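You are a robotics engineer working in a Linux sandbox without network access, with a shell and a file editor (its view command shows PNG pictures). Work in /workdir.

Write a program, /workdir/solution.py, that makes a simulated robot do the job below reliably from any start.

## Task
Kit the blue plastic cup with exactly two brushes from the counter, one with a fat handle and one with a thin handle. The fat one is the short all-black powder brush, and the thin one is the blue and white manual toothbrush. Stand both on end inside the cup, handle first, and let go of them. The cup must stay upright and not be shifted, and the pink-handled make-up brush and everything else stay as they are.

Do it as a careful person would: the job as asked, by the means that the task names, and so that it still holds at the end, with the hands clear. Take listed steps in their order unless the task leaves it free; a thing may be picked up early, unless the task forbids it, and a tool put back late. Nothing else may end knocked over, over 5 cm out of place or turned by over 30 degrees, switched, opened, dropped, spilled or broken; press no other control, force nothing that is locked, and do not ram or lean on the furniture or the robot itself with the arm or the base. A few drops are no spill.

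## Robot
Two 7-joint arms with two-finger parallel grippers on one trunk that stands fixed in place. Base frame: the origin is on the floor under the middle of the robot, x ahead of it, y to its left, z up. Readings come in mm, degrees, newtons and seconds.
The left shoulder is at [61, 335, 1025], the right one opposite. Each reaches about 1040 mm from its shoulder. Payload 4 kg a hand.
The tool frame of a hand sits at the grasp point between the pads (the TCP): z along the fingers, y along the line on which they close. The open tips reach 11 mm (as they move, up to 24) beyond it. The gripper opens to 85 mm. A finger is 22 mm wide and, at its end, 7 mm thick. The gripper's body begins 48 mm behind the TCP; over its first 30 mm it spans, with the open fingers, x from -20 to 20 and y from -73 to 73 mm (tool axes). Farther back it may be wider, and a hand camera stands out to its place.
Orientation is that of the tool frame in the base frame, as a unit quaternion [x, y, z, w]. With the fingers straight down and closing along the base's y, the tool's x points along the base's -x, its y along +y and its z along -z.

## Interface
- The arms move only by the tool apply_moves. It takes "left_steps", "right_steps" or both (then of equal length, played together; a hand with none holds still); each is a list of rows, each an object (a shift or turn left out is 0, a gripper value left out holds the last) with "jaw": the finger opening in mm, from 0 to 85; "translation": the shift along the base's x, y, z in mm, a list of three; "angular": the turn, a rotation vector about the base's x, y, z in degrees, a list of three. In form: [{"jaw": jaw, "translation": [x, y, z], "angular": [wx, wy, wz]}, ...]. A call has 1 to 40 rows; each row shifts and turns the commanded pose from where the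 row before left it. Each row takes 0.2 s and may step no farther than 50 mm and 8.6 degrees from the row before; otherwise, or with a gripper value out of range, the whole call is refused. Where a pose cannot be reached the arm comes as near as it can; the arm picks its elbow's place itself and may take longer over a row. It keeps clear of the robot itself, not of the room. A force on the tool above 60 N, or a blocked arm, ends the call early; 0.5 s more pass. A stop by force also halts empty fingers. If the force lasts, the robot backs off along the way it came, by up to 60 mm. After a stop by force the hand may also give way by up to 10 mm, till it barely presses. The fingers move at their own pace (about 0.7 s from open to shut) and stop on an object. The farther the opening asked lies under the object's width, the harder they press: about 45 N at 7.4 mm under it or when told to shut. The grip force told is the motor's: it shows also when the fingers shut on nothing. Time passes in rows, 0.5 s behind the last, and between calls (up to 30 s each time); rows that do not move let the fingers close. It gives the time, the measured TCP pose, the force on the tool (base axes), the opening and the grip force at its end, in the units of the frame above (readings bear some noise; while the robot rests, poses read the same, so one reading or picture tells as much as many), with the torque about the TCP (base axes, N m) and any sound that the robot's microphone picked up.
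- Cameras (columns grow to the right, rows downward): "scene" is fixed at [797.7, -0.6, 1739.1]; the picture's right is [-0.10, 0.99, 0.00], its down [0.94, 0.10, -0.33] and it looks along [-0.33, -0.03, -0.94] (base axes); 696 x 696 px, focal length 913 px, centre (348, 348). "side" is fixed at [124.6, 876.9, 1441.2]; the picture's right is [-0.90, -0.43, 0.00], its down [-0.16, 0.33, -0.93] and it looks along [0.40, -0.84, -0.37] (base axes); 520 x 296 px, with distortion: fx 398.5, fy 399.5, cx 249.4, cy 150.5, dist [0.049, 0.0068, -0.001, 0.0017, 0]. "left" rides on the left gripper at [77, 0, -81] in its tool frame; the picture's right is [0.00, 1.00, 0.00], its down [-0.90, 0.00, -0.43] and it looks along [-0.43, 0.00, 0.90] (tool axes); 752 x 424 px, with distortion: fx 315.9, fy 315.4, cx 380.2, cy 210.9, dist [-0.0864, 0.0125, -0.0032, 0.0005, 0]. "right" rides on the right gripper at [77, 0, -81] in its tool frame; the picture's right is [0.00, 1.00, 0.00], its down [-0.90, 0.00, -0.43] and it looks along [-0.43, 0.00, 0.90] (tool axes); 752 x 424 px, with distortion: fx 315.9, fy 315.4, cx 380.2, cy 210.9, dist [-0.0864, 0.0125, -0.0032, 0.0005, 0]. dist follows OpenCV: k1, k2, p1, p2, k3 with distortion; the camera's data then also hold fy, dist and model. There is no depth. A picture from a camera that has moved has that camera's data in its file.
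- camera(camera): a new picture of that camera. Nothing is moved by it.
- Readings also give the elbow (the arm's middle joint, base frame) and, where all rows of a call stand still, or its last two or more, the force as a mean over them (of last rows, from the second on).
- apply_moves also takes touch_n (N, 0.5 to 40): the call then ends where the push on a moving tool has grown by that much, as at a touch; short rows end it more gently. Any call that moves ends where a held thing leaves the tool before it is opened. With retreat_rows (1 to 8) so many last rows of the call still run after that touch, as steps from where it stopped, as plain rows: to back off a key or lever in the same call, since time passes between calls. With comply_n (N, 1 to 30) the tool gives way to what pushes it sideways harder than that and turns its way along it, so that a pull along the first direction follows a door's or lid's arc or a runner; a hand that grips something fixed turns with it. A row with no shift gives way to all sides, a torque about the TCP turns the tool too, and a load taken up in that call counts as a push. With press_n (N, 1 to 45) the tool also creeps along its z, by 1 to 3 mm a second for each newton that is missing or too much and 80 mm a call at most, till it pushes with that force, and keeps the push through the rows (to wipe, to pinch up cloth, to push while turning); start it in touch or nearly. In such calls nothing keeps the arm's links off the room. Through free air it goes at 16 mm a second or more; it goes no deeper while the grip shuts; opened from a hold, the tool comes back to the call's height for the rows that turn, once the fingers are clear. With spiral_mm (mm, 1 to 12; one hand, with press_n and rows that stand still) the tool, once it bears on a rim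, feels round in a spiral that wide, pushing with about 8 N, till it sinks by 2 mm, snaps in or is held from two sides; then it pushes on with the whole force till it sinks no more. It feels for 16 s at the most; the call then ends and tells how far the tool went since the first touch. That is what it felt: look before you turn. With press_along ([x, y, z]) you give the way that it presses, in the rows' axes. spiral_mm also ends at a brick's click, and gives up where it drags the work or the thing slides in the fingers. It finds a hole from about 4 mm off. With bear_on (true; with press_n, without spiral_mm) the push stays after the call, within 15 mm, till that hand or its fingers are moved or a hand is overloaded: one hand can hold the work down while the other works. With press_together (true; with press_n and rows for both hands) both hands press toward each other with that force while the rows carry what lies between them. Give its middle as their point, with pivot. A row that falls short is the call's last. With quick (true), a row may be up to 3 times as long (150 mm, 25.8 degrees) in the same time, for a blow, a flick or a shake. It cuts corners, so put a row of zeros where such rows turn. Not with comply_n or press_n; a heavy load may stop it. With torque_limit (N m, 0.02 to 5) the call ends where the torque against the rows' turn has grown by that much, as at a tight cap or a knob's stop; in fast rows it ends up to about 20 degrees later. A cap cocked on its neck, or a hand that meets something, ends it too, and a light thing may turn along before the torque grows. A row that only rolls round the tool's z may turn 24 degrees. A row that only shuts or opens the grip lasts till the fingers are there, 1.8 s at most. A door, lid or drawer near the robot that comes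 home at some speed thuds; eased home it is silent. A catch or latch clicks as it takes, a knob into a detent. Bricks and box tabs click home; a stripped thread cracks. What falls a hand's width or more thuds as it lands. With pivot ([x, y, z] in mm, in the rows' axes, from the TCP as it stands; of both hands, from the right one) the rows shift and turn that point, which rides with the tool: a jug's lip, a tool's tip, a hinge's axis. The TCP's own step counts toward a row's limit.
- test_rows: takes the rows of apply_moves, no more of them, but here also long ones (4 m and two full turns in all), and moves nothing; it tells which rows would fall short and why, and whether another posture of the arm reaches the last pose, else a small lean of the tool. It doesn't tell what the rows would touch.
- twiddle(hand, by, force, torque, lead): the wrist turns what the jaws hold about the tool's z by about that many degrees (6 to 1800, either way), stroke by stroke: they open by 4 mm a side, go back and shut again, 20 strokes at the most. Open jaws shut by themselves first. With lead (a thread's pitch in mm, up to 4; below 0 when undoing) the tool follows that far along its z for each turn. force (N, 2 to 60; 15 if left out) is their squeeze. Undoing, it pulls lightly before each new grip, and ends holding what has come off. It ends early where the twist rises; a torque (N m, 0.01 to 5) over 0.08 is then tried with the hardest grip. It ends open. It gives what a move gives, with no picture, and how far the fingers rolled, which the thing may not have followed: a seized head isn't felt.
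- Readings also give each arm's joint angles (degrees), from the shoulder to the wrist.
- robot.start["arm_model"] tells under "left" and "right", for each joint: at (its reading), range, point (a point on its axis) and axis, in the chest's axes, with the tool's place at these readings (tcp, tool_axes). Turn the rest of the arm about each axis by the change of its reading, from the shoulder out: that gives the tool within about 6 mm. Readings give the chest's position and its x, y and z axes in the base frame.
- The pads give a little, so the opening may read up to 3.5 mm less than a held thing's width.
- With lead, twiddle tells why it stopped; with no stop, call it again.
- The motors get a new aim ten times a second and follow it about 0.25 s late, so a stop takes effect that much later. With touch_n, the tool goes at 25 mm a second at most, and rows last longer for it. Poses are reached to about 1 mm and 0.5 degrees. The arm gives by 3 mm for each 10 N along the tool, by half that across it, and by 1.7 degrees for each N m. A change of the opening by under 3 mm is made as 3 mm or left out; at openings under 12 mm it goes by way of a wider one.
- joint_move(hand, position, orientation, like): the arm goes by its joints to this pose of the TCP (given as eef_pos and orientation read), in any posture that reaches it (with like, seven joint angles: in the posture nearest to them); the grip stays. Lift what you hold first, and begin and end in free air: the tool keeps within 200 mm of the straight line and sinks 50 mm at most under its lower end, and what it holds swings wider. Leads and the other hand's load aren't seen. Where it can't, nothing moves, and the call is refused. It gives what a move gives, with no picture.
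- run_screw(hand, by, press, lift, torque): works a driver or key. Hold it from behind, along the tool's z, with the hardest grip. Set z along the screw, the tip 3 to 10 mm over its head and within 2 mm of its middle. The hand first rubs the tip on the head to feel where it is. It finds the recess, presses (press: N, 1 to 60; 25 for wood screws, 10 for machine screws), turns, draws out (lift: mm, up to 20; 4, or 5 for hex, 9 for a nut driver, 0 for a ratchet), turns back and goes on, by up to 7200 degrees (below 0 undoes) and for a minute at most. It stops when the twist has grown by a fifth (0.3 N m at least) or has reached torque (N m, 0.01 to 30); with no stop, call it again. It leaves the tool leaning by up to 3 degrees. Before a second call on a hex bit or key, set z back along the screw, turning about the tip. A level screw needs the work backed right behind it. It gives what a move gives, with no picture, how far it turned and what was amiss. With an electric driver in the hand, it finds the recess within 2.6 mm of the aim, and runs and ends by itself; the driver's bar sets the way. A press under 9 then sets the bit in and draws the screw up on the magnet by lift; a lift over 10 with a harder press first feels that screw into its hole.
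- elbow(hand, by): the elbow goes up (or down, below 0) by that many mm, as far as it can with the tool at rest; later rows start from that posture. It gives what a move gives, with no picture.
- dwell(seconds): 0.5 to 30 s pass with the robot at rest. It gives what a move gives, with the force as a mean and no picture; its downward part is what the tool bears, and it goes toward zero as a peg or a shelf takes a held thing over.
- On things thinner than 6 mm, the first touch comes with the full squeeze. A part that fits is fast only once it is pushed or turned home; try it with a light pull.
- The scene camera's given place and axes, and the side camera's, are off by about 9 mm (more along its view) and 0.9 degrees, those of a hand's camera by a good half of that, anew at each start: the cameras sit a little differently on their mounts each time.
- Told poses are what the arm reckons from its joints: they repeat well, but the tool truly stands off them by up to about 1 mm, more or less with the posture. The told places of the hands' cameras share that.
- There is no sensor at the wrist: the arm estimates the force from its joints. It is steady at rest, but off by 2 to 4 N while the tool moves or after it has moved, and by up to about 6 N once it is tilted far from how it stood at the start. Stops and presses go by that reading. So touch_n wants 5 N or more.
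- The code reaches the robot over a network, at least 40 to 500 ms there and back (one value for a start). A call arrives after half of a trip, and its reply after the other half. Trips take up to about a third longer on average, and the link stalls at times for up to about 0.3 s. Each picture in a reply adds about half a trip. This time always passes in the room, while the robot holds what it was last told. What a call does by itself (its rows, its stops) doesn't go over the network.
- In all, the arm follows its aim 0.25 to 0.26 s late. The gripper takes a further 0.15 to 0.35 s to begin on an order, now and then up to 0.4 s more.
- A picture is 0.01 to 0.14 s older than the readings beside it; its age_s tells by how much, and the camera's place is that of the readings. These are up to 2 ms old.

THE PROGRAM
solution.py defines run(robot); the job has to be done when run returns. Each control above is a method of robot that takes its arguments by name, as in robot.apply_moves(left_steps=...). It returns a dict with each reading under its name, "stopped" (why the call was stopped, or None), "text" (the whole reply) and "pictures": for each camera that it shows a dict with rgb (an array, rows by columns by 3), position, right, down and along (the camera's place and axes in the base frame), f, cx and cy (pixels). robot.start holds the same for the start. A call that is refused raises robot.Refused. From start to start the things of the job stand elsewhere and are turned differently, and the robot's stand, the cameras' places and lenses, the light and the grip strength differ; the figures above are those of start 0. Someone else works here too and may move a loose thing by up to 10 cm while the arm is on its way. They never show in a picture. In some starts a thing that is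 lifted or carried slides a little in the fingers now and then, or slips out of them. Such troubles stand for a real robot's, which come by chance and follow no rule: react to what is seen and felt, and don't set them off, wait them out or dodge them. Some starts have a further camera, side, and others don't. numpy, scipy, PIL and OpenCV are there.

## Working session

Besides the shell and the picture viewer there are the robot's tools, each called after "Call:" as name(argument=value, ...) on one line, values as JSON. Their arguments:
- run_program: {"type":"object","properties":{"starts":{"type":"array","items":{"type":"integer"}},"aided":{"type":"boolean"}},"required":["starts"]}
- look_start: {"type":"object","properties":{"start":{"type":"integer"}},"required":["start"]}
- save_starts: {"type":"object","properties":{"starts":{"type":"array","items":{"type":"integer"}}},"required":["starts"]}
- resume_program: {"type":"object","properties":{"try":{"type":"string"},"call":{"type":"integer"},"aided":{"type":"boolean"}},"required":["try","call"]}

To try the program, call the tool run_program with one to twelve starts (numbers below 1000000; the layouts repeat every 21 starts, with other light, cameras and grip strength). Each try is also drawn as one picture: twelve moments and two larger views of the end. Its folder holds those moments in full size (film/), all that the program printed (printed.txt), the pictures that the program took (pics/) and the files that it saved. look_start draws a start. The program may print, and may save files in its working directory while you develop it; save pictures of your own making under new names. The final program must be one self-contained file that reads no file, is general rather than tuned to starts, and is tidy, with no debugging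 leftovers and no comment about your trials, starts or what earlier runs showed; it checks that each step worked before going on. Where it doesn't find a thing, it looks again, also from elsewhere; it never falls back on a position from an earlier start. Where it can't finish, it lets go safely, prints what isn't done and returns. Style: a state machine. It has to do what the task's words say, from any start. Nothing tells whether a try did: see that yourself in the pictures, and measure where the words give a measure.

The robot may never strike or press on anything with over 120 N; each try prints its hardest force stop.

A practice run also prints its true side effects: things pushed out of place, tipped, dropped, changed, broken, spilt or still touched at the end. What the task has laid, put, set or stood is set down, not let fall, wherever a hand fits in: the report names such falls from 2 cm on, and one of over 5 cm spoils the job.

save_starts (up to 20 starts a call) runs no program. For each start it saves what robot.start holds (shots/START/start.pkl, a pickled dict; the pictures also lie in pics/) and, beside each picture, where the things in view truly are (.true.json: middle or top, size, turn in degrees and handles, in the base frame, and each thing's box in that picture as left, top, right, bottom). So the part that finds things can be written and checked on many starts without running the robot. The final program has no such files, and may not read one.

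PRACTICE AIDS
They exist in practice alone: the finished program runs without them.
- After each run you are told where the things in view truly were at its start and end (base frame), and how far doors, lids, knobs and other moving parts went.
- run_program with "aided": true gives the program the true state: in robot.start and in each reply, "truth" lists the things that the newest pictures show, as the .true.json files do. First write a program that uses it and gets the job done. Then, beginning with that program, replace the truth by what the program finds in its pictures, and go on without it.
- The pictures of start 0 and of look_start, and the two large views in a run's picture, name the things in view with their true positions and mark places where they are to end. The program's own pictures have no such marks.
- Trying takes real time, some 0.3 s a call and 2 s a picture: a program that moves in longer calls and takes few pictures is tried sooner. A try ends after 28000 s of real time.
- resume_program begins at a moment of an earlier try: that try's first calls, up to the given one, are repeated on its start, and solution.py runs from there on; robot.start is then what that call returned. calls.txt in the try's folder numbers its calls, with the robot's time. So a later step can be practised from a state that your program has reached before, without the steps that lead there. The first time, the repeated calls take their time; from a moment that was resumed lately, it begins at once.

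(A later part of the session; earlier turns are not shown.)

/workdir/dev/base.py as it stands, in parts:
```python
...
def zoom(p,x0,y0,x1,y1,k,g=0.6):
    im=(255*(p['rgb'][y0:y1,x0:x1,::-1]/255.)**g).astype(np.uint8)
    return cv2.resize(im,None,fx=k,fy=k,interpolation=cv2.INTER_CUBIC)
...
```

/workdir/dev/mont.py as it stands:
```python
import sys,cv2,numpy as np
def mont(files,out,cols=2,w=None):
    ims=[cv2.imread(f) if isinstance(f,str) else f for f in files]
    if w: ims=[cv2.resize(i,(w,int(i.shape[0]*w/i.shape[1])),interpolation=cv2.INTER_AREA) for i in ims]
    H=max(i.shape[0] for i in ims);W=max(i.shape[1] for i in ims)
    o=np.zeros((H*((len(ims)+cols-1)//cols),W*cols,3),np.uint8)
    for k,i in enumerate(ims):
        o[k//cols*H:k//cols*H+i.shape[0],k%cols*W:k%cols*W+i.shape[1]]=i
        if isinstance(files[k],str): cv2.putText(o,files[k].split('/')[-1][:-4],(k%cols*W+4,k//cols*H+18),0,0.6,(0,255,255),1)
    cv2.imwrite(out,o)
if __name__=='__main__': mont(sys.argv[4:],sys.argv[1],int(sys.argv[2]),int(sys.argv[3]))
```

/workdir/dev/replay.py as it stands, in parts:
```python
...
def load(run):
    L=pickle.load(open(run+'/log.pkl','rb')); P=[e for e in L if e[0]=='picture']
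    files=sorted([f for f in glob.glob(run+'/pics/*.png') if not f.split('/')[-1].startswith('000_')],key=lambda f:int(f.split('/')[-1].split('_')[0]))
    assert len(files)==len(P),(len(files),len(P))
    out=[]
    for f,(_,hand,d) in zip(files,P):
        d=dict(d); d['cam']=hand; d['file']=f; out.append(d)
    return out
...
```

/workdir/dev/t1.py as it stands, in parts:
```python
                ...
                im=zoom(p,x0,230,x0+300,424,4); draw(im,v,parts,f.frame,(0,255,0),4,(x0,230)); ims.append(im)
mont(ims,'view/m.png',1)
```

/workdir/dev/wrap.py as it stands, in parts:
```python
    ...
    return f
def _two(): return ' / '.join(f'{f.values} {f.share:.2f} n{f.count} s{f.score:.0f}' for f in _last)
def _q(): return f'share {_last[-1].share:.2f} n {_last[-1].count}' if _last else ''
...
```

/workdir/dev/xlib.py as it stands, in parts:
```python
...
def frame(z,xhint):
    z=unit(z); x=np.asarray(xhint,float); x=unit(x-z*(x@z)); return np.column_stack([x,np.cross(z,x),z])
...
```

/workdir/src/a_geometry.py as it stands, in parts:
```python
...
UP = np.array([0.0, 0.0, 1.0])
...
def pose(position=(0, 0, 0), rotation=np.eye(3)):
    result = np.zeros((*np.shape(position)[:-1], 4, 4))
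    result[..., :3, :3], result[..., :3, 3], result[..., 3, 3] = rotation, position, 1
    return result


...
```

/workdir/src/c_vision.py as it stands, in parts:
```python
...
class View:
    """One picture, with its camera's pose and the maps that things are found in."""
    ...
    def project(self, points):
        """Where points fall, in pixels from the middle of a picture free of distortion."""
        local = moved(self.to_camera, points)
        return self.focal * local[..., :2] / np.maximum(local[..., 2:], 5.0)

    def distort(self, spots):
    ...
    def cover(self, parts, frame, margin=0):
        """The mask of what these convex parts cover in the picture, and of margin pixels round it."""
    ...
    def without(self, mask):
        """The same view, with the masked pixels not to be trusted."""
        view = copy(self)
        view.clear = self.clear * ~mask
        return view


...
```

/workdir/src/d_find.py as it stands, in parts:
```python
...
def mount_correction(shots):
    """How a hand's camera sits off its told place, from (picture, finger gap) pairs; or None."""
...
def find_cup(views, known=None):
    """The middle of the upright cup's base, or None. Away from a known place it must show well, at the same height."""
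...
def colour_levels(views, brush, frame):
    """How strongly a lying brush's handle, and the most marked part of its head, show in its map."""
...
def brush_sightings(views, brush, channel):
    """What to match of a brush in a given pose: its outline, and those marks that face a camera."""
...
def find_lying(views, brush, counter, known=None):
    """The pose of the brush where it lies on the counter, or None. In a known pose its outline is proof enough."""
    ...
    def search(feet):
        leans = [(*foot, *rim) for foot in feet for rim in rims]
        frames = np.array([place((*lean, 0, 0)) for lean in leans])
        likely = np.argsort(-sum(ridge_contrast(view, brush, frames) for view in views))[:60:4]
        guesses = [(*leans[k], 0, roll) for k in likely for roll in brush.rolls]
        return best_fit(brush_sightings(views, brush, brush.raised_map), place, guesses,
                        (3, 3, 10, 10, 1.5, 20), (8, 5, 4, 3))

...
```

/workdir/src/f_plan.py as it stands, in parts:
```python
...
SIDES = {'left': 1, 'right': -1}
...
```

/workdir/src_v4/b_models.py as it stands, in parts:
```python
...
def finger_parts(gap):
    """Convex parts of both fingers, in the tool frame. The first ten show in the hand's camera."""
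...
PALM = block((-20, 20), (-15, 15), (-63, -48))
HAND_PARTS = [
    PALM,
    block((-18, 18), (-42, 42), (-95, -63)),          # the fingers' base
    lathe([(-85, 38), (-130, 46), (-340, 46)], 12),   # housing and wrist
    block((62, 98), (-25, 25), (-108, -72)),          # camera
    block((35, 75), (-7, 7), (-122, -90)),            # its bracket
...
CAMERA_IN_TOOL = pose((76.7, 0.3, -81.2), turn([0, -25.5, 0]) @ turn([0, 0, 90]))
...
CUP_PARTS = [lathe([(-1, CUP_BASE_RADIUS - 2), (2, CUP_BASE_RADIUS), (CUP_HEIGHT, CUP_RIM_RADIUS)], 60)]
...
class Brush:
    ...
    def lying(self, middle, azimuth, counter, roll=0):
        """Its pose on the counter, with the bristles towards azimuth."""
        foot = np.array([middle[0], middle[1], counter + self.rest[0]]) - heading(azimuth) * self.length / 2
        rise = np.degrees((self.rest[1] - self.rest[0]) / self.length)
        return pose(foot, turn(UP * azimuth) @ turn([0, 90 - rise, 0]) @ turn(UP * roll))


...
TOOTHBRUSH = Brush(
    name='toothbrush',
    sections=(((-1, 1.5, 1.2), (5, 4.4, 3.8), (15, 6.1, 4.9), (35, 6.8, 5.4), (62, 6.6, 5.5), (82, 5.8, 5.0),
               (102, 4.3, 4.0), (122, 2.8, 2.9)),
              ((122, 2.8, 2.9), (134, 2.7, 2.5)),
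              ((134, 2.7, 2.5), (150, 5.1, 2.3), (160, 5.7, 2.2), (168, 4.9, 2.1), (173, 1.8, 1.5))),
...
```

Call:
run_program(starts=[312,313,314,315,316,317,318,319,320,321,322,323])

```text
start 312: the program ran to its end; ended at 276 s after 143 calls; force stops 0; side effects: none; picture: runs/025_start312/film.png
truly, at the start (base frame, mm): toothbrush middle [747.0, 93.0, 866.0], turned -11.0 degrees; beaker top [808.0, 151.0, 864.0], turned -96.0 degrees; powder brush middle [714.0, -120.0, 872.0], turned -91.0 degrees
truly, at the end (base frame, mm): toothbrush middle [813.0, 132.0, 941.0], turned -56.0 degrees; beaker top [808.0, 151.0, 864.0], turned -96.0 degrees; powder brush middle [815.0, 152.0, 925.0], turned 47.0 degrees; yellow sponge middle [950.0, -480.0, 873.0]; rinsing jug middle [1047.0, -629.0, 925.0], turned -145.0 degrees; lid middle [1050.0, -470.0, 908.0], turned -90.0 degrees; clay mask jar middle [1050.0, -470.0, 885.0], turned -90.0 degrees
truly, parts that move: top vanity drawer slides from 0 (shut) to 575 (open) mm: 0 at the start, 0 to 0 on the way, 0 at the end; dryer switch slides from 0 (shut) to 16 (open) mm: -0 at the start, -0 to -0 on the way, -0 at the end
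The powder brush stands in the cup.
The toothbrush stands in the cup.

start 313: the program ran to its end; ended at 263 s after 149 calls; force stops 0; side effects: none; picture: runs/025_start313/film.png
truly, at the start (base frame, mm): toothbrush middle [747.0, 93.0, 866.0], turned -11.0 degrees; beaker top [852.0, -211.0, 864.0], turned 2.0 degrees; powder brush middle [714.0, -120.0, 872.0], turned -91.0 degrees
truly, at the end (base frame, mm): toothbrush middle [774.0, 108.0, 865.0], turned -5.0 degrees; beaker top [853.0, -211.0, 864.0], turned 2.0 degrees; powder brush middle [862.0, -207.0, 926.0], turned 109.0 degrees; yellow sponge middle [950.0, -479.0, 873.0]; rinsing jug middle [1047.0, -629.0, 925.0], turned -145.0 degrees; lid middle [1050.0, -470.0, 908.0], turned -90.0 degrees; plastic cup middle [853.0, -211.0, 910.0], turned 2.0 degrees; clay mask jar middle [1050.0, -470.0, 885.0], turned -90.0 degrees
truly, parts that move: top vanity drawer slides from 0 (shut) to 575 (open) mm: 0 at the start, 0 to 0 on the way, 0 at the end; second vanity drawer slides from 0 (shut) to 575 (open) mm: 0 at the start, 0 to 0 on the way, 0 at the end; toothbrush button slides from 0 (shut) to 2 (open) mm: -0 at the start, -0 to -0 on the way, -0 at the end; dryer switch slides from 0 (shut) to 16 (open) mm: -0 at the start, -0 to -0 on the way, -0 at the end
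Setback in CARRY: stopped in row 4 (left hand): the held thing left the tool; the commanded pose is now the measured one
The powder brush stands in the cup.
Not done with the toothbrush: it is not to be seen.

start 314: the program ran to its end; ended at 202 s after 101 calls; force stops 0; side effects: none; picture: runs/025_start314/film.png
truly, at the start (base frame, mm): toothbrush middle [747.0, 93.0, 866.0], turned -11.0 degrees; beaker top [852.0, 87.0, 864.0], turned 5.0 degrees; powder brush middle [714.0, -120.0, 872.0], turned -91.0 degrees; makeup brush middle [725.0, -28.0, 876.0], turned 0.0 degrees
truly, at the end (base frame, mm): toothbrush middle [849.0, 69.0, 942.0], turned -43.0 degrees; beaker top [852.0, 87.0, 864.0], turned 5.0 degrees; powder brush middle [862.0, 79.0, 927.0], turned 49.0 degrees; yellow sponge middle [950.0, -480.0, 873.0]; rinsing jug middle [1047.0, -629.0, 925.0], turned -145.0 degrees; lid middle [1050.0, -470.0, 908.0], turned -90.0 degrees; clay mask jar middle [1050.0, -470.0, 885.0], turned -90.0 degrees
truly, parts that move: top vanity drawer slides from 0 (shut) to 575 (open) mm: 0 at the start, 0 to 0 on the way, 0 at the end; dryer switch slides from 0 (shut) to 16 (open) mm: -0 at the start, -0 to -0 on the way, -0 at the end
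The powder brush stands in the cup.
The toothbrush stands in the cup.

start 315: the program ran to its end; ended at 246 s after 111 calls; force stops 0; side effects: none; picture: runs/025_start315/film.png
truly, at the start (base frame, mm): toothbrush middle [697.0, 43.0, 866.0], turned -11.0 degrees; beaker top [762.0, -9.0, 864.0], turned 93.0 degrees; powder brush middle [664.0, -170.0, 872.0], turned -91.0 degrees; makeup brush middle [675.0, -78.0, 876.0], turned 0.0 degrees; plastic cup middle [762.0, -9.0, 910.0], turned 93.0 degrees
truly, at the end (base frame, mm): toothbrush middle [758.0, -26.0, 942.0], turned -54.0 degrees; beaker top [762.0, -9.0, 864.0], turned 93.0 degrees; powder brush middle [773.0, -6.0, 926.0], turned 131.0 degrees; yellow sponge middle [900.0, -529.0, 873.0]; lid middle [1000.0, -520.0, 908.0], turned -90.0 degrees; rinsing jug middle [997.0, -679.0, 925.0], turned -145.0 degrees; clay mask jar middle [1000.0, -520.0, 885.0], turned -90.0 degrees; hairbrush middle [916.0, -300.0, 880.0], turned -82.0 degrees
truly, parts that move: top vanity drawer slides from 0 (shut) to 575 (open) mm: 0 at the start, 0 to 0 on the way, 0 at the end; dryer switch slides from 0 (shut) to 16 (open) mm: -0 at the start, -0 to -0 on the way, -0 at the end; second vanity drawer slides from 0 (shut) to 575 (open) mm: 0 at the start, 0 to 0 on the way, 0 at the end
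The powder brush stands in the cup.
The toothbrush stands in the cup.

start 316: the program ran to its end; ended at 265 s after 116 calls; force stops 0; side effects: none; picture: runs/025_start316/film.png
truly, at the start (base frame, mm): toothbrush middle [697.0, 143.0, 866.0], turned -11.0 degrees; beaker top [790.0, 205.0, 864.0], turned 92.0 degrees; powder brush middle [664.0, -70.0, 872.0], turned -91.0 degrees; makeup brush middle [675.0, 22.0, 876.0], turned 0.0 degrees; plastic cup middle [790.0, 205.0, 910.0], turned 92.0 degrees
truly, at the end (base frame, mm): toothbrush middle [812.0, 216.0, 940.0], turned -45.0 degrees; beaker top [790.0, 205.0, 864.0], turned 92.0 degrees; powder brush middle [797.0, 197.0, 926.0], turned 58.0 degrees; yellow sponge middle [900.0, -430.0, 873.0]; rinsing jug middle [997.0, -579.0, 925.0], turned -145.0 degrees; lid middle [1000.0, -420.0, 908.0], turned -90.0 degrees; clay mask jar middle [1000.0, -420.0, 885.0], turned -90.0 degrees; plastic cup middle [790.0, 205.0, 910.0], turned 92.0 degrees
truly, parts that move: top vanity drawer slides from 0 (shut) to 575 (open) mm: 0 at the start, 0 to 0 on the way, 0 at the end; dryer switch slides from 0 (shut) to 16 (open) mm: -0 at the start, -0 to -0 on the way, -0 at the end
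The powder brush stands in the cup.
The toothbrush stands in the cup.

start 317: the program ran to its end; ended at 320 s after 134 calls; force stops 0; side effects: none; picture: runs/025_start317/film.png
truly, at the start (base frame, mm): toothbrush middle [747.0, 93.0, 866.0], turned -11.0 degrees; beaker top [758.0, 250.0, 864.0], turned 151.0 degrees; powder brush middle [714.0, -120.0, 872.0], turned -91.0 degrees; makeup brush middle [725.0, -28.0, 876.0], turned 0.0 degrees; plastic cup middle [758.0, 250.0, 910.0], turned 151.0 degrees
truly, at the end (base frame, mm): toothbrush middle [779.0, 259.0, 941.0], turned -23.0 degrees; beaker top [758.0, 250.0, 864.0], turned 151.0 degrees; powder brush middle [761.0, 244.0, 925.0], turned 67.0 degrees; yellow sponge middle [950.0, -480.0, 873.0]; plastic cup middle [758.0, 250.0, 910.0], turned 151.0 degrees; rinsing jug middle [1047.0, -629.0, 925.0], turned -145.0 degrees; lid middle [1050.0, -470.0, 908.0], turned -90.0 degrees; clay mask jar middle [1050.0, -470.0, 885.0], turned -90.0 degrees
truly, parts that move: top vanity drawer slides from 0 (shut) to 575 (open) mm: 0 at the start, 0 to 0 on the way, 0 at the end; dryer switch slides from 0 (shut) to 16 (open) mm: -0 at the start, -0 to -0 on the way, -0 at the end
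The powder brush stands in the cup.
The toothbrush stands in the cup.

start 318: the program ran to its end; ended at 218 s after 106 calls; force stops 0; side effects: none; picture: runs/025_start318/film.png
truly, at the start (base frame, mm): toothbrush middle [747.0, 93.0, 866.0], turned -11.0 degrees; beaker top [681.0, 44.0, 864.0], turned -178.0 degrees; powder brush middle [714.0, -120.0, 872.0], turned -91.0 degrees; plastic cup middle [681.0, 44.0, 910.0], turned -178.0 degrees; makeup brush middle [725.0, -28.0, 876.0], turned 0.0 degrees
truly, at the end (base frame, mm): toothbrush middle [674.0, 27.0, 943.0], turned -57.0 degrees; beaker top [681.0, 44.0, 864.0], turned -178.0 degrees; powder brush middle [688.0, 49.0, 926.0], turned 139.0 degrees; yellow sponge middle [950.0, -479.0, 873.0]; rinsing jug middle [1047.0, -629.0, 925.0], turned -145.0 degrees; lid middle [1050.0, -470.0, 908.0], turned -90.0 degrees; clay mask jar middle [1050.0, -470.0, 885.0], turned -90.0 degrees
truly, parts that move: top vanity drawer slides from 0 (shut) to 575 (open) mm: 0 at the start, 0 to 0 on the way, 0 at the end; second vanity drawer slides from 0 (shut) to 575 (open) mm: 0 at the start, 0 to 0 on the way, 0 at the end; dryer switch slides from 0 (shut) to 16 (open) mm: -0 at the start, -0 to -0 on the way, -0 at the end
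The powder brush stands in the cup.
The toothbrush stands in the cup.

start 319: the program ran to its end; ended at 294 s after 126 calls; force stops 0; side effects: none; picture: runs/025_start319/film.png
truly, at the start (base frame, mm): toothbrush middle [747.0, 93.0, 866.0], turned -11.0 degrees; beaker top [661.0, 63.0, 864.0], turned -67.0 degrees; powder brush middle [714.0, -120.0, 872.0], turned -91.0 degrees; plastic cup middle [661.0, 63.0, 910.0], turned -67.0 degrees; makeup brush middle [725.0, -28.0, 876.0], turned 0.0 degrees
truly, at the end (base frame, mm): toothbrush middle [655.0, 45.0, 943.0], turned -59.0 degrees; beaker top [661.0, 63.0, 864.0], turned -67.0 degrees; powder brush middle [668.0, 69.0, 926.0], turned 136.0 degrees; yellow sponge middle [950.0, -480.0, 873.0]; rinsing jug middle [1047.0, -629.0, 925.0], turned -145.0 degrees; lid middle [1050.0, -470.0, 908.0], turned -90.0 degrees; clay mask jar middle [1050.0, -470.0, 885.0], turned -90.0 degrees
truly, parts that move: top vanity drawer slides from 0 (shut) to 575 (open) mm: 0 at the start, 0 to 0 on the way, 0 at the end; second vanity drawer slides from 0 (shut) to 575 (open) mm: 0 at the start, 0 to 0 on the way, 0 at the end; dryer switch slides from 0 (shut) to 16 (open) mm: -0 at the start, -0 to -0 on the way, -0 at the end
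The powder brush stands in the cup.
The toothbrush stands in the cup.

start 320: the program ran to its end; ended at 213 s after 100 calls; force stops 0; side effects: none; picture: runs/025_start320/film.png
truly, at the start (base frame, mm): toothbrush middle [747.0, 93.0, 866.0], turned -11.0 degrees; beaker top [800.0, -208.0, 864.0], turned 23.0 degrees; powder brush middle [714.0, -120.0, 872.0], turned -91.0 degrees; makeup brush middle [725.0, -28.0, 876.0], turned 0.0 degrees
truly, at the end (base frame, mm): toothbrush middle [812.0, -226.0, 940.0], turned -80.0 degrees; beaker top [800.0, -208.0, 864.0], turned 24.0 degrees; powder brush middle [811.0, -205.0, 927.0], turned 115.0 degrees; yellow sponge middle [950.0, -480.0, 873.0]; rinsing jug middle [1047.0, -629.0, 925.0], turned -145.0 degrees; plastic cup middle [800.0, -208.0, 910.0], turned 24.0 degrees; lid middle [1050.0, -470.0, 908.0], turned -90.0 degrees; clay mask jar middle [1050.0, -470.0, 885.0], turned -90.0 degrees
truly, parts that move: top vanity drawer slides from 0 (shut) to 575 (open) mm: 0 at the start, 0 to 0 on the way, 0 at the end; second vanity drawer slides from 0 (shut) to 575 (open) mm: 0 at the start, 0 to 0 on the way, 0 at the end; toothbrush button slides from 0 (shut) to 2 (open) mm: -0 at the start, -0 to -0 on the way, -0 at the end; dryer switch slides from 0 (shut) to 16 (open) mm: -0 at the start, -0 to -0 on the way, -0 at the end
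The powder brush stands in the cup.
The toothbrush stands in the cup.

start 321: the program ran to its end; ended at 218 s after 106 calls; force stops 0; side effects: none; picture: runs/025_start321/film.png
truly, at the start (base frame, mm): toothbrush middle [747.0, 93.0, 866.0], turned -11.0 degrees; beaker top [856.0, -104.0, 864.0], turned 15.0 degrees; powder brush middle [714.0, -120.0, 872.0], turned -91.0 degrees
truly, at the end (base frame, mm): toothbrush middle [866.0, -123.0, 939.0], turned -116.0 degrees; beaker top [856.0, -105.0, 864.0], turned 15.0 degrees; powder brush middle [870.0, -102.0, 927.0], turned 126.0 degrees; yellow sponge middle [950.0, -480.0, 873.0]; rinsing jug middle [1047.0, -629.0, 925.0], turned -145.0 degrees; lid middle [1050.0, -470.0, 908.0], turned -90.0 degrees; clay mask jar middle [1050.0, -470.0, 885.0], turned -90.0 degrees
truly, parts that move: top vanity drawer slides from 0 (shut) to 575 (open) mm: 0 at the start, 0 to 0 on the way, 0 at the end; second vanity drawer slides from 0 (shut) to 575 (open) mm: 0 at the start, 0 to 0 on the way, 0 at the end; dryer switch slides from 0 (shut) to 16 (open) mm: -0 at the start, -0 to -0 on the way, -0 at the end; toothbrush button slides from 0 (shut) to 2 (open) mm: -0 at the start, -0 to -0 on the way, -0 at the end
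The powder brush stands in the cup.
The toothbrush stands in the cup.

start 322: the program ran to its end; ended at 258 s after 128 calls; force stops 0; side effects: none; picture: runs/025_start322/film.png
truly, at the start (base frame, mm): toothbrush middle [697.0, 143.0, 866.0], turned -11.0 degrees; beaker top [779.0, 145.0, 864.0], turned 146.0 degrees; powder brush middle [664.0, -70.0, 872.0], turned -91.0 degrees
truly, at the end (base frame, mm): toothbrush middle [782.0, 127.0, 942.0], turned 61.0 degrees; beaker top [779.0, 145.0, 864.0], turned 146.0 degrees; powder brush middle [787.0, 146.0, 925.0], turned 51.0 degrees; yellow sponge middle [900.0, -429.0, 873.0]; rinsing jug middle [997.0, -579.0, 925.0], turned -145.0 degrees; lid middle [1000.0, -420.0, 908.0], turned -90.0 degrees; clay mask jar middle [1000.0, -420.0, 885.0], turned -90.0 degrees
truly, parts that move: top vanity drawer slides from 0 (shut) to 575 (open) mm: 0 at the start, 0 to 0 on the way, 0 at the end; dryer switch slides from 0 (shut) to 16 (open) mm: -0 at the start, -0 to -0 on the way, -0 at the end; second vanity drawer slides from 0 (shut) to 575 (open) mm: 0 at the start, 0 to 0 on the way, 0 at the end
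Setback in TAKE: stopped in row 5 (left hand): the held thing left the tool; the commanded pose is now the measured one
The powder brush stands in the cup.
The toothbrush stands in the cup.

start 323: the program ran to its end; ended at 253 s after 100 calls; force stops 0; side effects: none; picture: runs/025_start323/film.png
truly, at the start (base frame, mm): toothbrush middle [697.0, 93.0, 866.0], turned -11.0 degrees; beaker top [610.0, 62.0, 864.0], turned -118.0 degrees; powder brush middle [664.0, -120.0, 872.0], turned -91.0 degrees; plastic cup middle [610.0, 62.0, 910.0], turned -118.0 degrees; makeup brush middle [675.0, -28.0, 876.0], turned 0.0 degrees
truly, at the end (base frame, mm): toothbrush middle [597.0, 51.0, 942.0], turned -85.0 degrees; beaker top [610.0, 62.0, 864.0], turned -118.0 degrees; powder brush middle [617.0, 65.0, 925.0], turned 139.0 degrees; yellow sponge middle [900.0, -480.0, 873.0]; rinsing jug middle [997.0, -629.0, 925.0], turned -145.0 degrees; lid middle [1000.0, -470.0, 908.0], turned -90.0 degrees; clay mask jar middle [1000.0, -470.0, 885.0], turned -90.0 degrees; hairbrush middle [916.0, -250.0, 880.0], turned -82.0 degrees
truly, parts that move: top vanity drawer slides from 0 (shut) to 575 (open) mm: 0 at the start, 0 to 0 on the way, 0 at the end; second vanity drawer slides from 0 (shut) to 575 (open) mm: 0 at the start, 0 to 0 on the way, 0 at the end; dryer switch slides from 0 (shut) to 16 (open) mm: -0 at the start, -0 to -0 on the way, -0 at the end
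The powder brush stands in the cup.
The toothbrush stands in the cup.
```

```bash
cd /workdir && ls runs/025_start313/pics | grep png | tr '\n' ' '; python3 - <<'EOF'
import cv2,numpy as np,glob
F=sorted([f for f in glob.glob('runs/025_start313/pics/*.png') if '/000_' not in f])
sel=F[16:18]+F[21:25]
print(sel)
ims=[cv2.imread(f) for f in sel]
cv2.imwrite('view/s313.png',np.vstack([np.hstack(ims[i:i+2]) for i in (0,2,4)]))
EOF
cat runs/025_start313/pics/$(ls runs/025_start313/pics | grep json | sed -n 26p)
```

```text
000_left.png 000_right.png 000_scene.png 000_side.png 005_left.png 007_left.png 012_right.png 014_right.png 015_left.png 016_right.png 025_right.png 029_right.png 034_right.png 044_left.png 045_right.png 050_left.png 051_right.png 059_left.png 060_right.png 067_right.png 081_left.png 082_right.png 088_left.png 089_right.png 095_left.png 096_right.png 103_left.png 107_left.png 112_left.png 125_left.png 126_right.png 132_left.png 133_right.png 138_left.png 139_right.png 145_left.png 146_right.png 152_left.png 153_right.png 158_left.png 159_right.png 165_left.png 166_right.png 171_left.png 172_right.png ['runs/025_start313/pics/081_left.png', 'runs/025_start313/pics/082_right.png', 'runs/025_start313/pics/096_right.png', 'runs/025_start313/pics/103_left.png', 'runs/025_start313/pics/107_left.png', 'runs/025_start313/pics/112_left.png']
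{"position": [707.3, -130.1, 1241.1], "right": [-0.0849, -0.9964, -0.002], "down": [-0.9076, 0.0781, -0.4124], "along": [0.4111, -0.0332, -0.911], "f": 315.9, "cx": 380.2, "cy": 210.9, "fy": 315.4, "dist": [-0.0864, 0.0125, -0.0032, 0.0005, 0], "model": "radial", "age_s": 0.054}
```

View /workdir/view/s313.png

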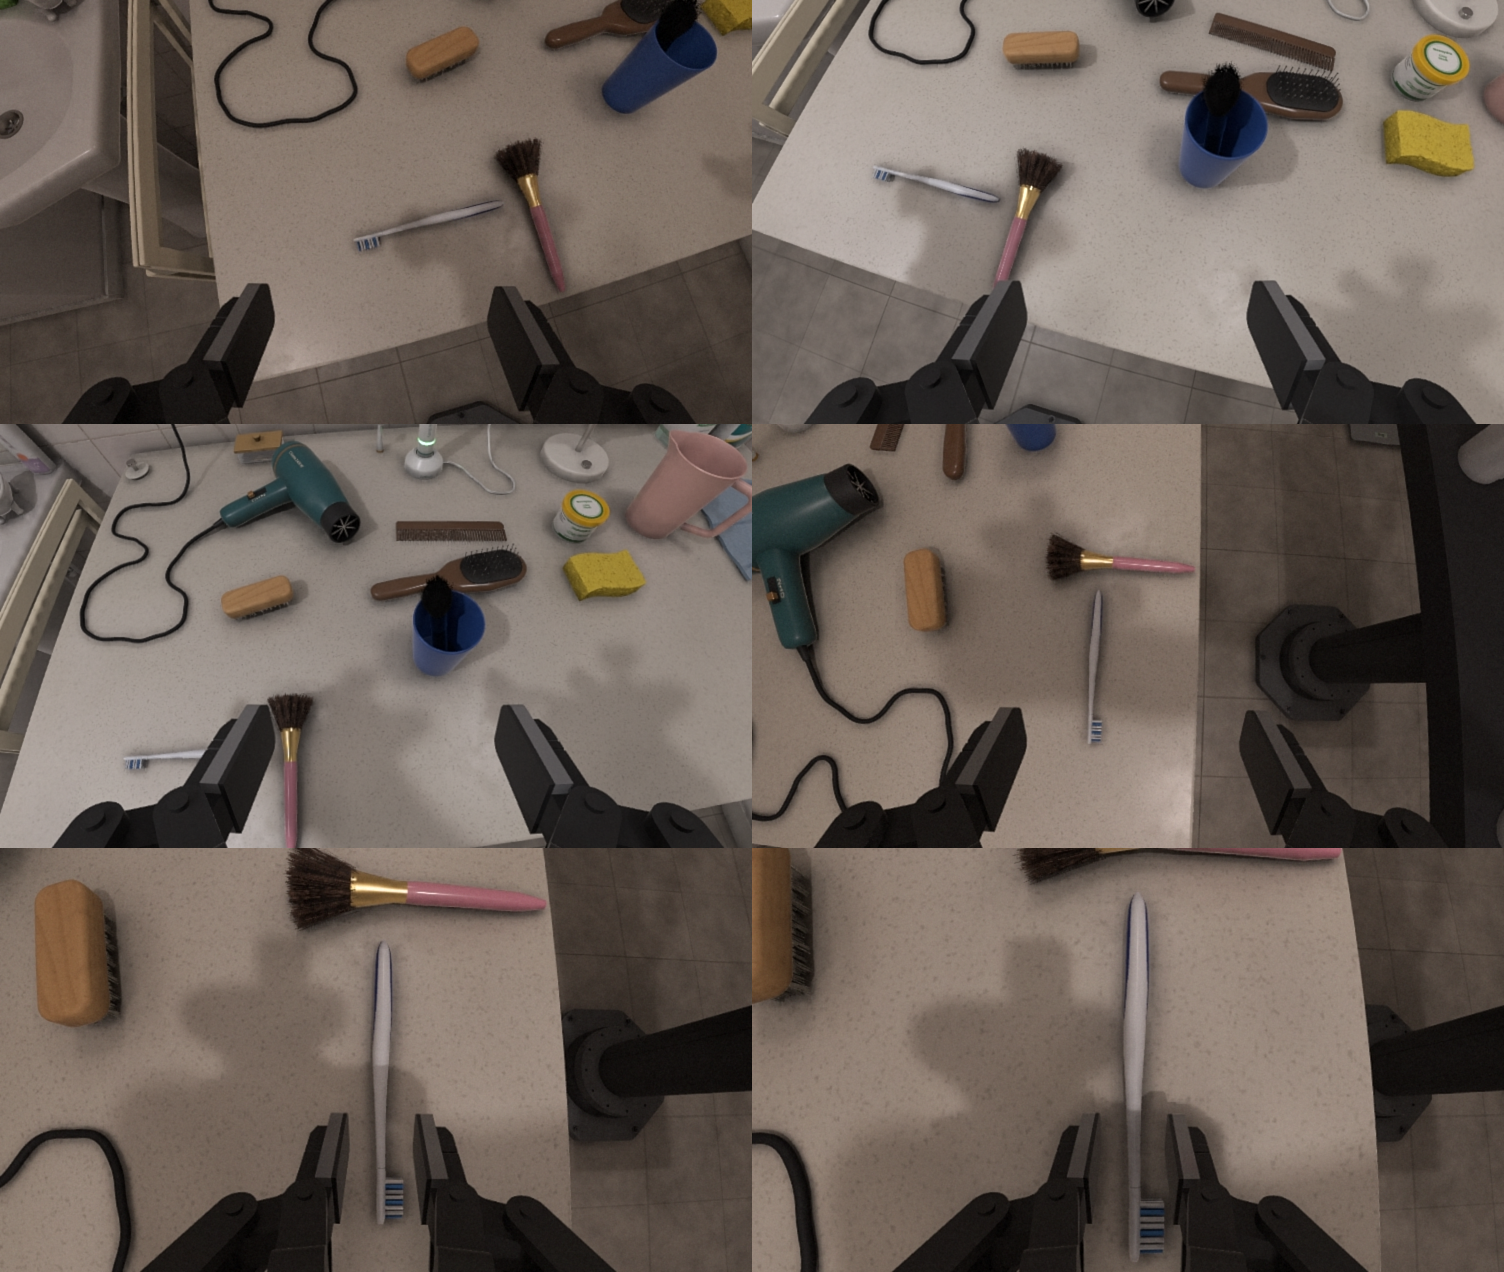

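```bash
cd /workdir && cat > dev/raw.py <<'EOF'
exec(open('/workdir/dev/base.py').read())
import json
def rawpic(f):
    p=json.load(open(f[:-4]+'.json')); p['rgb']=cv2.imread(f)[...,::-1].copy(); p['file']=f; p['cam']=f.split('_')[-1][:-4]; return p
def rawpics(run):
    F=sorted([f for f in glob.glob(run+'/pics/*.png') if '/000_' not in f],key=lambda f:int(f.split('/')[-1].split('_')[0]))
    return [rawpic(f) for f in F]
def rawtool(p):
    return View(p).frame@np.linalg.inv(CAMERA_IN_TOOL)
def rawcal(P):
    C={}
    for h in SIDES:
        a=[p for p in P if p['cam']==h][:2]; C[h]=mount_correction([(a[0],25),(a[1],85)])
    return C
def rawviews(pair,C):
    out=[]
    for p in pair:
        v=View(p,C[p['cam']]); m=v.cover([PALM-4*UP],rawtool(p),6)
        for q in pair:
            m|=v.cover(finger_parts(85),rawtool(q),3)
            if q is not p: m|=v.cover(HAND_PARTS,rawtool(q),3)
        out.append(v.without(m))
    return out
EOF
cat > dev/t34.py <<'EOF'
exec(open('/workdir/dev/raw.py').read())
P=rawpics('runs/025_start313'); C=rawcal(P); b=TOOTHBRUSH
_bf=best_fit; F=[]
def best_fit(*a,**k):
    f=_bf(*a,**k); F.append(f); return f
idx=[i for i,p in enumerate(P) if p['file'].split('/')[-1][:3] in ('081','088','095','125','132','138','145','152')]
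ims=[]
for i in idx:
    V=rawviews(P[i:i+2],C); V=[v.without(v.cover(CUP_PARTS,pose((852,-211,860)),2)) for v in V]
    F.clear(); r=find_lying(V,b,860.)
    print(P[i]['file'][-12:], r is not None)
    for f in F: print('    ',f.values,f'{f.share:.2f} n{f.count}',colour_levels(V,b,f.frame),[colour_levels([v],b,f.frame) for v in V])
    if i in (idx[0],idx[3],idx[4]):
        row=[]
        for p,v in zip(P[i:i+2],V):
            u=v.distort(v.project(np.array([[770,100,866.]])))[0]; x0=int(np.clip(u[0]-110,0,532)); y0=int(np.clip(u[1]-50,0,324))
            row.append(np.vstack([zoom(p,x0,y0,x0+220,y0+100,3,1),cv2.resize(np.uint8(np.clip(v.maps['blue'][y0:y0+100,x0:x0+220]*255+60,0,255)),None,fx=3,fy=3)[...,None].repeat(3,2)[60:240]]))
        ims.append(np.hstack(row))
cv2.imwrite('view/m.png',np.vstack(ims))
EOF
python3 dev/t34.py
```

```text
081_left.png True
     [748.5   93.75  89.47 860.02  -0.02] 0.52 n101 [0.29 1.2 ] [array([0.29, 1.2 ], dtype=float32), array([0.29, 0.89], dtype=float32)]
     [745.38  92.52 272.73 860.    90.  ] 0.37 n80 [0.26 0.39] [array([0.08, 0.31], dtype=float32), array([0.26, 0.39], dtype=float32)]
088_left.png True
     [748.61  85.19  89.21 860.01  -0.02] 0.54 n83 [0.34 0.94] [array([0.34, 0.94], dtype=float32), array([0.3, 0.7], dtype=float32)]
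     [745.36 103.35 272.57 860.    90.01] 0.36 n62 [0.27 0.48] [array([0.05, 0.46], dtype=float32), array([0.27, 0.48], dtype=float32)]
095_left.png True
     [747.41  88.34  92.21 860.     0.  ] 0.52 n83 [0.25 1.05] [array([0.25, 1.05], dtype=float32), array([0.  , 1.05], dtype=float32)]
     [750.14  70.82 272.65 859.99  -0.  ] 0.52 n54 [0.3 0. ] [array([0.3, 0. ], dtype=float32), array([0.27, 0.  ], dtype=float32)]
     [1108.62  117.49   98.75  859.99  270.  ] 0.14 n24 [ 0.77 -0.04] [array([ 0.5 , -0.06], dtype=float32), array([ 0.77, -0.04], dtype=float32)]
     [1106.27  111.05  283.78  859.99  180.01] 0.12 n22 [-0.05  1.01] [array([-0.08,  1.01], dtype=float32), array([-0.05,  0.99], dtype=float32)]
     [1118.51   38.73  277.08  860.      0.  ] 0.18 n31 [0.72 1.14] [array([0.33, 0.96], dtype=float32), array([0.72, 1.14], dtype=float32)]
     [1115.18   16.39  451.56  859.99   -0.01] 0.18 n31 [0.28 1.09] [array([0.01, 1.04], dtype=float32), array([0.28, 1.09], dtype=float32)]
     [1085.19  -57.91  180.4   859.99   90.  ] 0.08 n10 [ 1.04 -0.03] [array([ 0.93, -0.06], dtype=float32), array([ 1.04, -0.03], dtype=float32)]
     [1076.99  -59.27  359.6   860.01  180.  ] 0.08 n9 [-0.02  1.15] [array([-0.06,  1.04], dtype=float32), array([-0.02,  1.15], dtype=float32)]
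125_left.png False
     [771.79 110.06  84.7  860.03  89.98] 0.51 n107 [1.78 0.35] [array([1.78, 0.35], dtype=float32), array([1.13, 0.33], dtype=float32)]
     [770.6  109.85 265.26 860.    89.98] 0.40 n85 [0.32 2.15] [array([0.32, 2.15], dtype=float32), array([0.3 , 1.78], dtype=float32)]
     [764.94  43.86 264.06 860.   180.  ] 0.33 n64 [ 1.54 -0.02] [array([ 1.54, -0.02], dtype=float32), array([ 1.17, -0.04], dtype=float32)]
     [766.08  53.68 445.94 860.   179.99] 0.27 n52 [1.07 0.33] [array([0.75, 0.33], dtype=float32), array([1.07, 0.31], dtype=float32)]
132_left.png False
     [772.11 108.68  84.17 860.01 269.98] 0.53 n87 [1.44 0.36] [array([1.44, 0.36], dtype=float32), array([1.09, 0.35], dtype=float32)]
     [770.71 106.95 265.96 860.02 180.  ] 0.44 n67 [0.33 2.24] [array([0.33, 2.24], dtype=float32), array([0.3, 1.7], dtype=float32)]
     [764.27  43.3  263.04 860.03 180.  ] 0.40 n60 [1.14 0.  ] [array([1.09, 0.  ], dtype=float32), array([ 1.14, -0.03], dtype=float32)]
     [764.54  37.88 445.54 860.   180.01] 0.28 n43 [0.02 0.35] [array([0.01, 0.35], dtype=float32), array([0.02, 0.33], dtype=float32)]
138_left.png False
     [771.47 110.06  85.25 860.    89.99] 0.54 n91 [1.8  0.35] [array([1.8 , 0.35], dtype=float32), array([0.28, 0.34], dtype=float32)]
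     [770.54 109.8  265.93 860.01 180.  ] 0.48 n73 [0.31 1.85] [array([0.31, 1.85], dtype=float32), array([0.31, 0.  ], dtype=float32)]
     [1109.17  118.4    98.1   860.    270.  ] 0.13 n23 [ 0.82 -0.03] [array([ 0.43, -0.05], dtype=float32), array([ 0.82, -0.03], dtype=float32)]
     [1105.19   96.03  286.05  859.99    0.02] 0.14 n24 [0.   1.01] [array([-0.06,  0.98], dtype=float32), array([0.  , 1.01], dtype=float32)]
     [1120.51   35.76  276.93  860.    180.  ] 0.18 n31 [0.83 1.16] [array([0.44, 0.95], dtype=float32), array([0.83, 1.16], dtype=float32)]
     [1117.31   27.61  454.27  859.98  180.01] 0.18 n31 [0.22 1.1 ] [array([-0.01,  0.96], dtype=float32), array([0.22, 1.1 ], dtype=float32)]
     [1091.81  -58.8   181.25  859.99   90.  ] 0.09 n11 [ 1.08 -0.03] [array([ 0.96, -0.05], dtype=float32), array([ 1.08, -0.03], dtype=float32)]
     [1053.17  -59.61  358.9   859.97  180.01] 0.08 n10 [-0.04  1.12] [array([-0.07,  1.02], dtype=float32), array([-0.04,  1.12], dtype=float32)]
145_left.png False
     [769.4  111.61  86.15 860.03  90.02] 0.49 n95 [1.5  0.35] [array([1.32, 0.35], dtype=float32), array([1.5 , 0.34], dtype=float32)]
     [770.17 108.06 265.62 860.02   0.01] 0.42 n73 [0.31 2.19] [array([0.31, 2.19], dtype=float32), array([0.31, 1.69], dtype=float32)]
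     [765.22  47.39 264.49 860.     0.  ] 0.35 n61 [1.31 0.01] [array([1.31, 0.01], dtype=float32), array([ 0.99, -0.01], dtype=float32)]
     [763.97  41.93 444.95 859.99  -0.  ] 0.28 n49 [0.02 0.33] [array([0.02, 0.33], dtype=float32), array([0.02, 0.32], dtype=float32)]
152_left.png False
     [771.89 110.61  84.65 860.01  89.99] 0.52 n110 [1.7  0.34] [array([1.7 , 0.34], dtype=float32), array([1.16, 0.34], dtype=float32)]
     [770.53 111.47 266.07 860.   179.99] 0.42 n80 [0.31 2.25] [array([0.31, 2.25], dtype=float32), array([0.3 , 1.79], dtype=float32)]
     [765.07  46.73 263.86 860.    -0.01] 0.33 n64 [ 1.53 -0.06] [array([ 1.53, -0.07], dtype=float32), array([ 1.07, -0.06], dtype=float32)]
     [764.69  45.85 445.29 860.01  -0.  ] 0.29 n55 [0.09 0.34] [array([-0.  ,  0.34], dtype=float32), array([0.09, 0.32], dtype=float32)]
```

View /workdir/view/m.png

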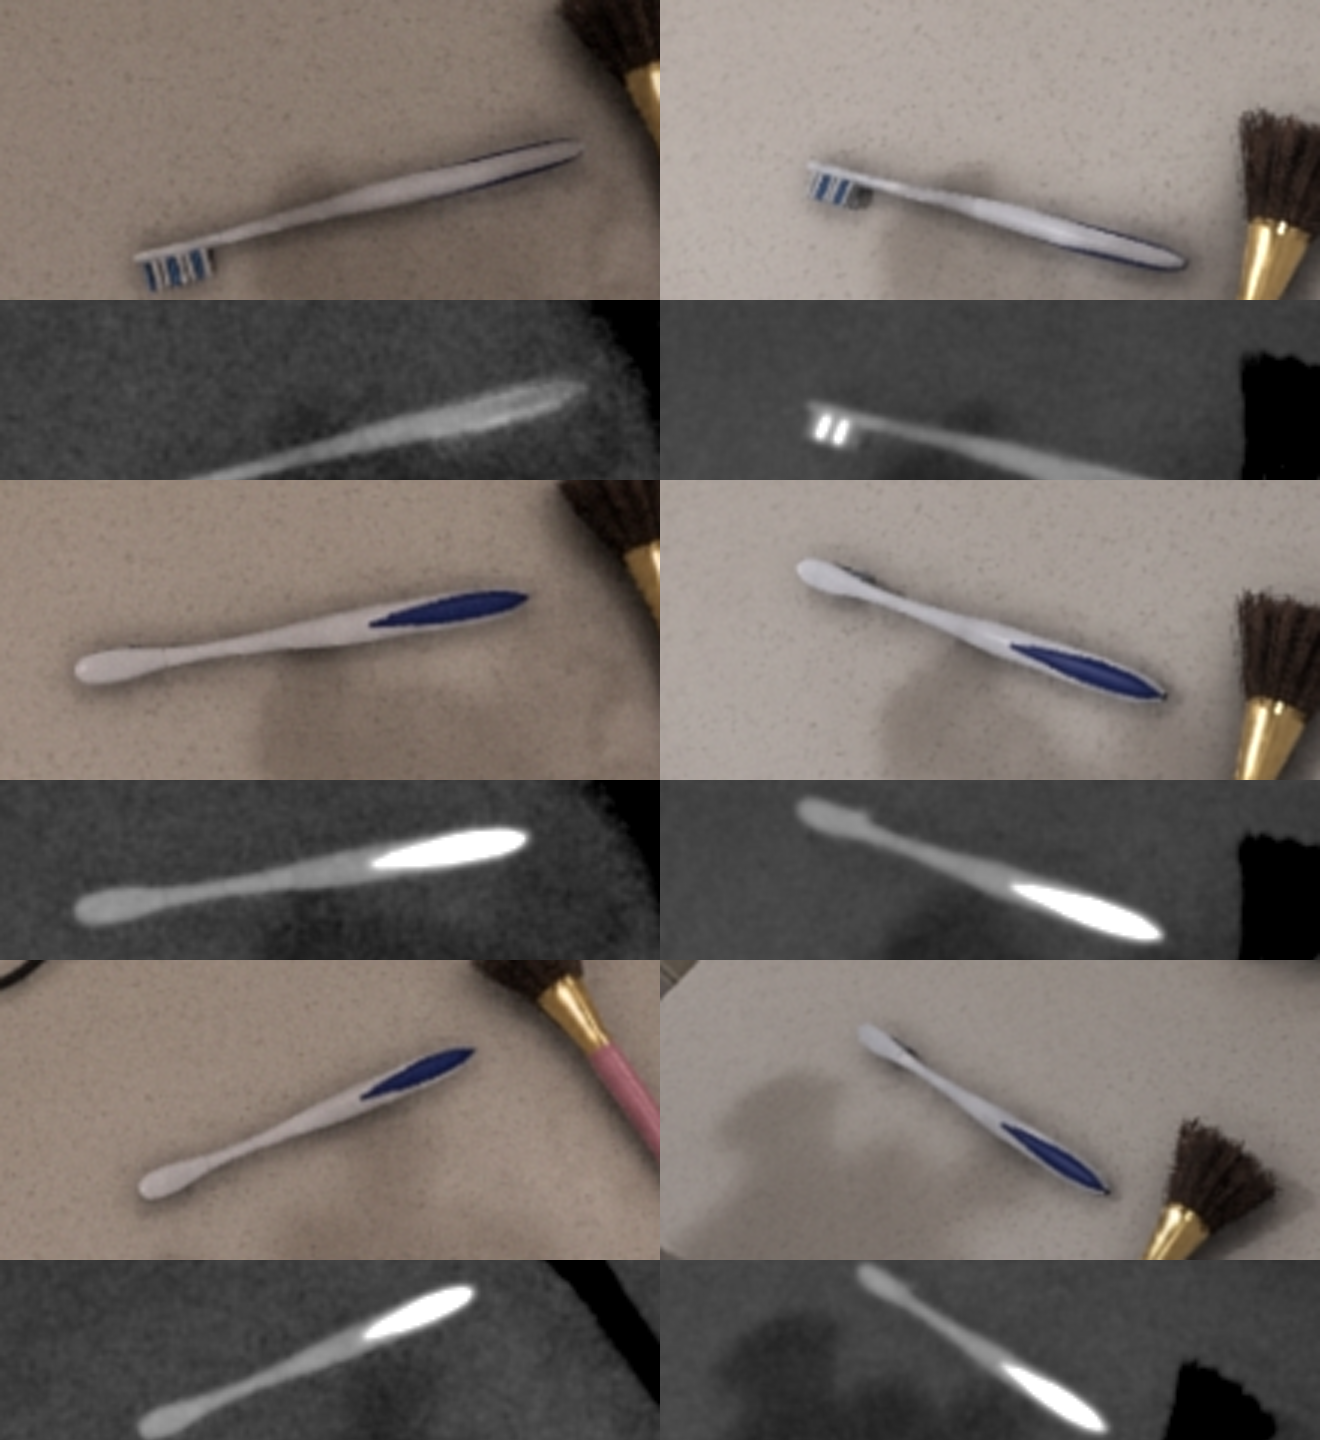

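```bash
cd /workdir && cat > dev/t35.py <<'EOF'
exec(open('/workdir/dev/raw.py').read())
P=rawpics('runs/025_start313'); b=TOOTHBRUSH
_bf=best_fit; F=[]
def best_fit(*a,**k):
    f=_bf(*a,**k); F.append(f); return f
C=rawcal(P)
for f in F: print('cal',f.values,f.share,f.count)
for i,p in enumerate(P):
    n=p['file'].split('/')[-1][:3]
    if n not in ('015','081','088','095','125','132','138','145'): continue
    V=rawviews(P[i:i+2],C)
    for v,q in zip(V,P[i:i+2]):
        F.clear(); c=find_cup([v],np.array([852,-211,860.])); cs=F[-1].share
        g=(747,93,90,860,0) if int(n)<100 else (774,108,85,860,90)
        f=_bf(brush_sightings([v],b,'blue'),lambda x:b.lying(x[:2],*x[2:]),[np.add(g,(dx,dy,0,0,0)) for dx in(-6,0,6) for dy in(-7,0,7)],(10,10,5,.5,1),(8,6,4,3))
        print(q['file'][-13:],'cup',None if c is None else c-(852,-211,860),f'{cs:.2f}','brush',f.values-g,f'{f.share:.2f} n{f.count}')
EOF
python3 dev/t35.py
```

```text
cal [0.5  6.29 5.4  0.11 0.17 0.51] 0.9086206896551724 527
cal [ 1.56  3.13  1.89 -0.25  0.26  0.03] 0.9016949152542373 532
/015_left.png cup [-0.78  1.77 -0.11] 1.00 brush [ 2.6   0.67  0.17  0.01 -0.  ] 0.89 n88
016_right.png cup [-2.69  1.64  0.09] 0.97 brush [-0.21 -6.    0.58  0.01  0.02] 0.77 n75
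/081_left.png cup [-0.32  1.93 -0.08] 0.88 brush [ 2.54  0.73  0.19  0.01 -0.  ] 0.87 n86
082_right.png cup [-2.79  2.46  0.05] 0.86 brush [-0.5  -5.55  0.64  0.01  0.01] 0.76 n74
/088_left.png cup [ 0.6   1.7  -0.01] 1.00 brush [ 2.65  1.29 -0.16  0.01 -0.  ] 0.90 n72
089_right.png cup [-3.39  0.91 -0.  ] 0.90 brush [-1.07 -6.4   0.31 -0.01 -0.01] 0.76 n56
/095_left.png cup [-0.38  1.44 -0.07] 0.89 brush [ 2.51 -0.04  0.23  0.   -0.  ] 0.89 n83
096_right.png cup [-2.92  2.37  0.01] 0.84 brush [-0.29 -4.81  1.36  0.01 -0.  ] 0.82 n55
/125_left.png cup [-0.42  1.84 -0.09] 0.88 brush [-1.99  2.5  -0.36  0.01 -0.02] 0.81 n88
126_right.png cup [-2.98  2.35  0.05] 0.86 brush [-6.02 -1.31  0.29  0.01 -0.  ] 0.77 n79
/132_left.png cup [ 0.28  1.54 -0.01] 1.00 brush [-1.68  1.24 -0.78  0.01 -0.03] 0.83 n73
133_right.png cup [-3.54  0.95  0.01] 0.89 brush [-6.11  2.11  0.1   0.01 -0.  ] 0.82 n62
/138_left.png cup [-0.48  1.4  -0.06] 0.89 brush [-2.26  2.62 -0.04  0.01  0.  ] 0.81 n85
139_right.png cup [-2.73  2.4   0.01] 0.86 brush [-5.87  3.41  0.35 -0.   -0.03] 0.89 n57
/145_left.png cup [-0.6   1.67 -0.02] 0.87 brush [-2.16  1.55 -0.85  0.01 -0.03] 0.82 n78
146_right.png cup [-3.89  1.32  0.03] 0.98 brush [-6.51 -0.03 -0.05 -0.02 -0.02] 0.80 n78
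```

```bash
cd /workdir && python3 - <<'EOF'
import glob,re,numpy as np,collections
S=collections.defaultdict(list)
for run in sorted(glob.glob('runs/019_*')+glob.glob('runs/02[0-3]_*')):
    st=None
    try: L=open(run+'/dev.txt').read().splitlines()
    except: continue
    for l in L:
        m=re.match(r'([A-Z_]+) (powder|tooth|None)',l)
        if m: st,br=m[1],m[2]; continue
        l=l.strip()
        if l.startswith('lying True'):
            S['lying',st,br if br!='None' else 'powder'].append(max(eval(l[l.rindex('['):])))
        elif l.startswith('cup ') and not l.startswith('cup None'):
            S['cup',st].append(float(re.search(r'share (\S+)',l)[1]))
        elif l.startswith('held'):
            f=re.findall(r'\] (\d\.\d\d) n(\d+) s(\d+)',l)
            k=1 if int(f[1][2])>int(f[0][2])+8 else 0
            S['held',st,br].append(float(f[k][0]))
for k in sorted(S): a=np.sort(S[k]); print(k,len(a),a[:8],'median',np.median(a))
EOF
```

```text
('cup', 'AIM') 134 [0.62 0.65 0.65 0.65 0.66 0.66 0.69 0.69] median 0.875
('cup', 'APPROACH') 271 [0.52 0.55 0.56 0.59 0.6  0.6  0.64 0.65] median 0.94
('cup', 'LOWER') 105 [0.58 0.59 0.63 0.65 0.67 0.68 0.68 0.68] median 0.81
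('cup', 'SURVEY') 160 [0.67 0.7  0.72 0.73 0.74 0.74 0.75 0.75] median 0.93
('cup', 'VERIFY') 103 [0.61 0.62 0.65 0.66 0.66 0.67 0.69 0.69] median 0.84
('held', 'AIM', 'powder') 66 [0.69 0.72 0.73 0.74 0.75 0.75 0.75 0.78] median 0.86
('held', 'AIM', 'tooth') 67 [0.61 0.62 0.63 0.64 0.67 0.67 0.68 0.68] median 0.76
('held', 'LOWER', 'powder') 54 [0.74 0.75 0.8  0.8  0.82 0.83 0.84 0.84] median 0.94
('held', 'LOWER', 'tooth') 51 [0.66 0.66 0.67 0.67 0.67 0.68 0.68 0.68] median 0.74
('lying', 'APPROACH', 'powder') 108 [0.85 0.86 0.88 0.89 0.89 0.89 0.9  0.9 ] median 0.97
('lying', 'APPROACH', 'tooth') 259 [0.53 0.54 0.57 0.57 0.57 0.57 0.57 0.57] median 0.81
('lying', 'SURVEY', 'powder') 106 [0.52 0.55 0.6  0.62 0.63 0.66 0.67 0.67] median 0.84
('lying', 'SURVEY', 'tooth') 47 [0.5  0.52 0.57 0.59 0.59 0.6  0.6  0.62] median 0.74
```

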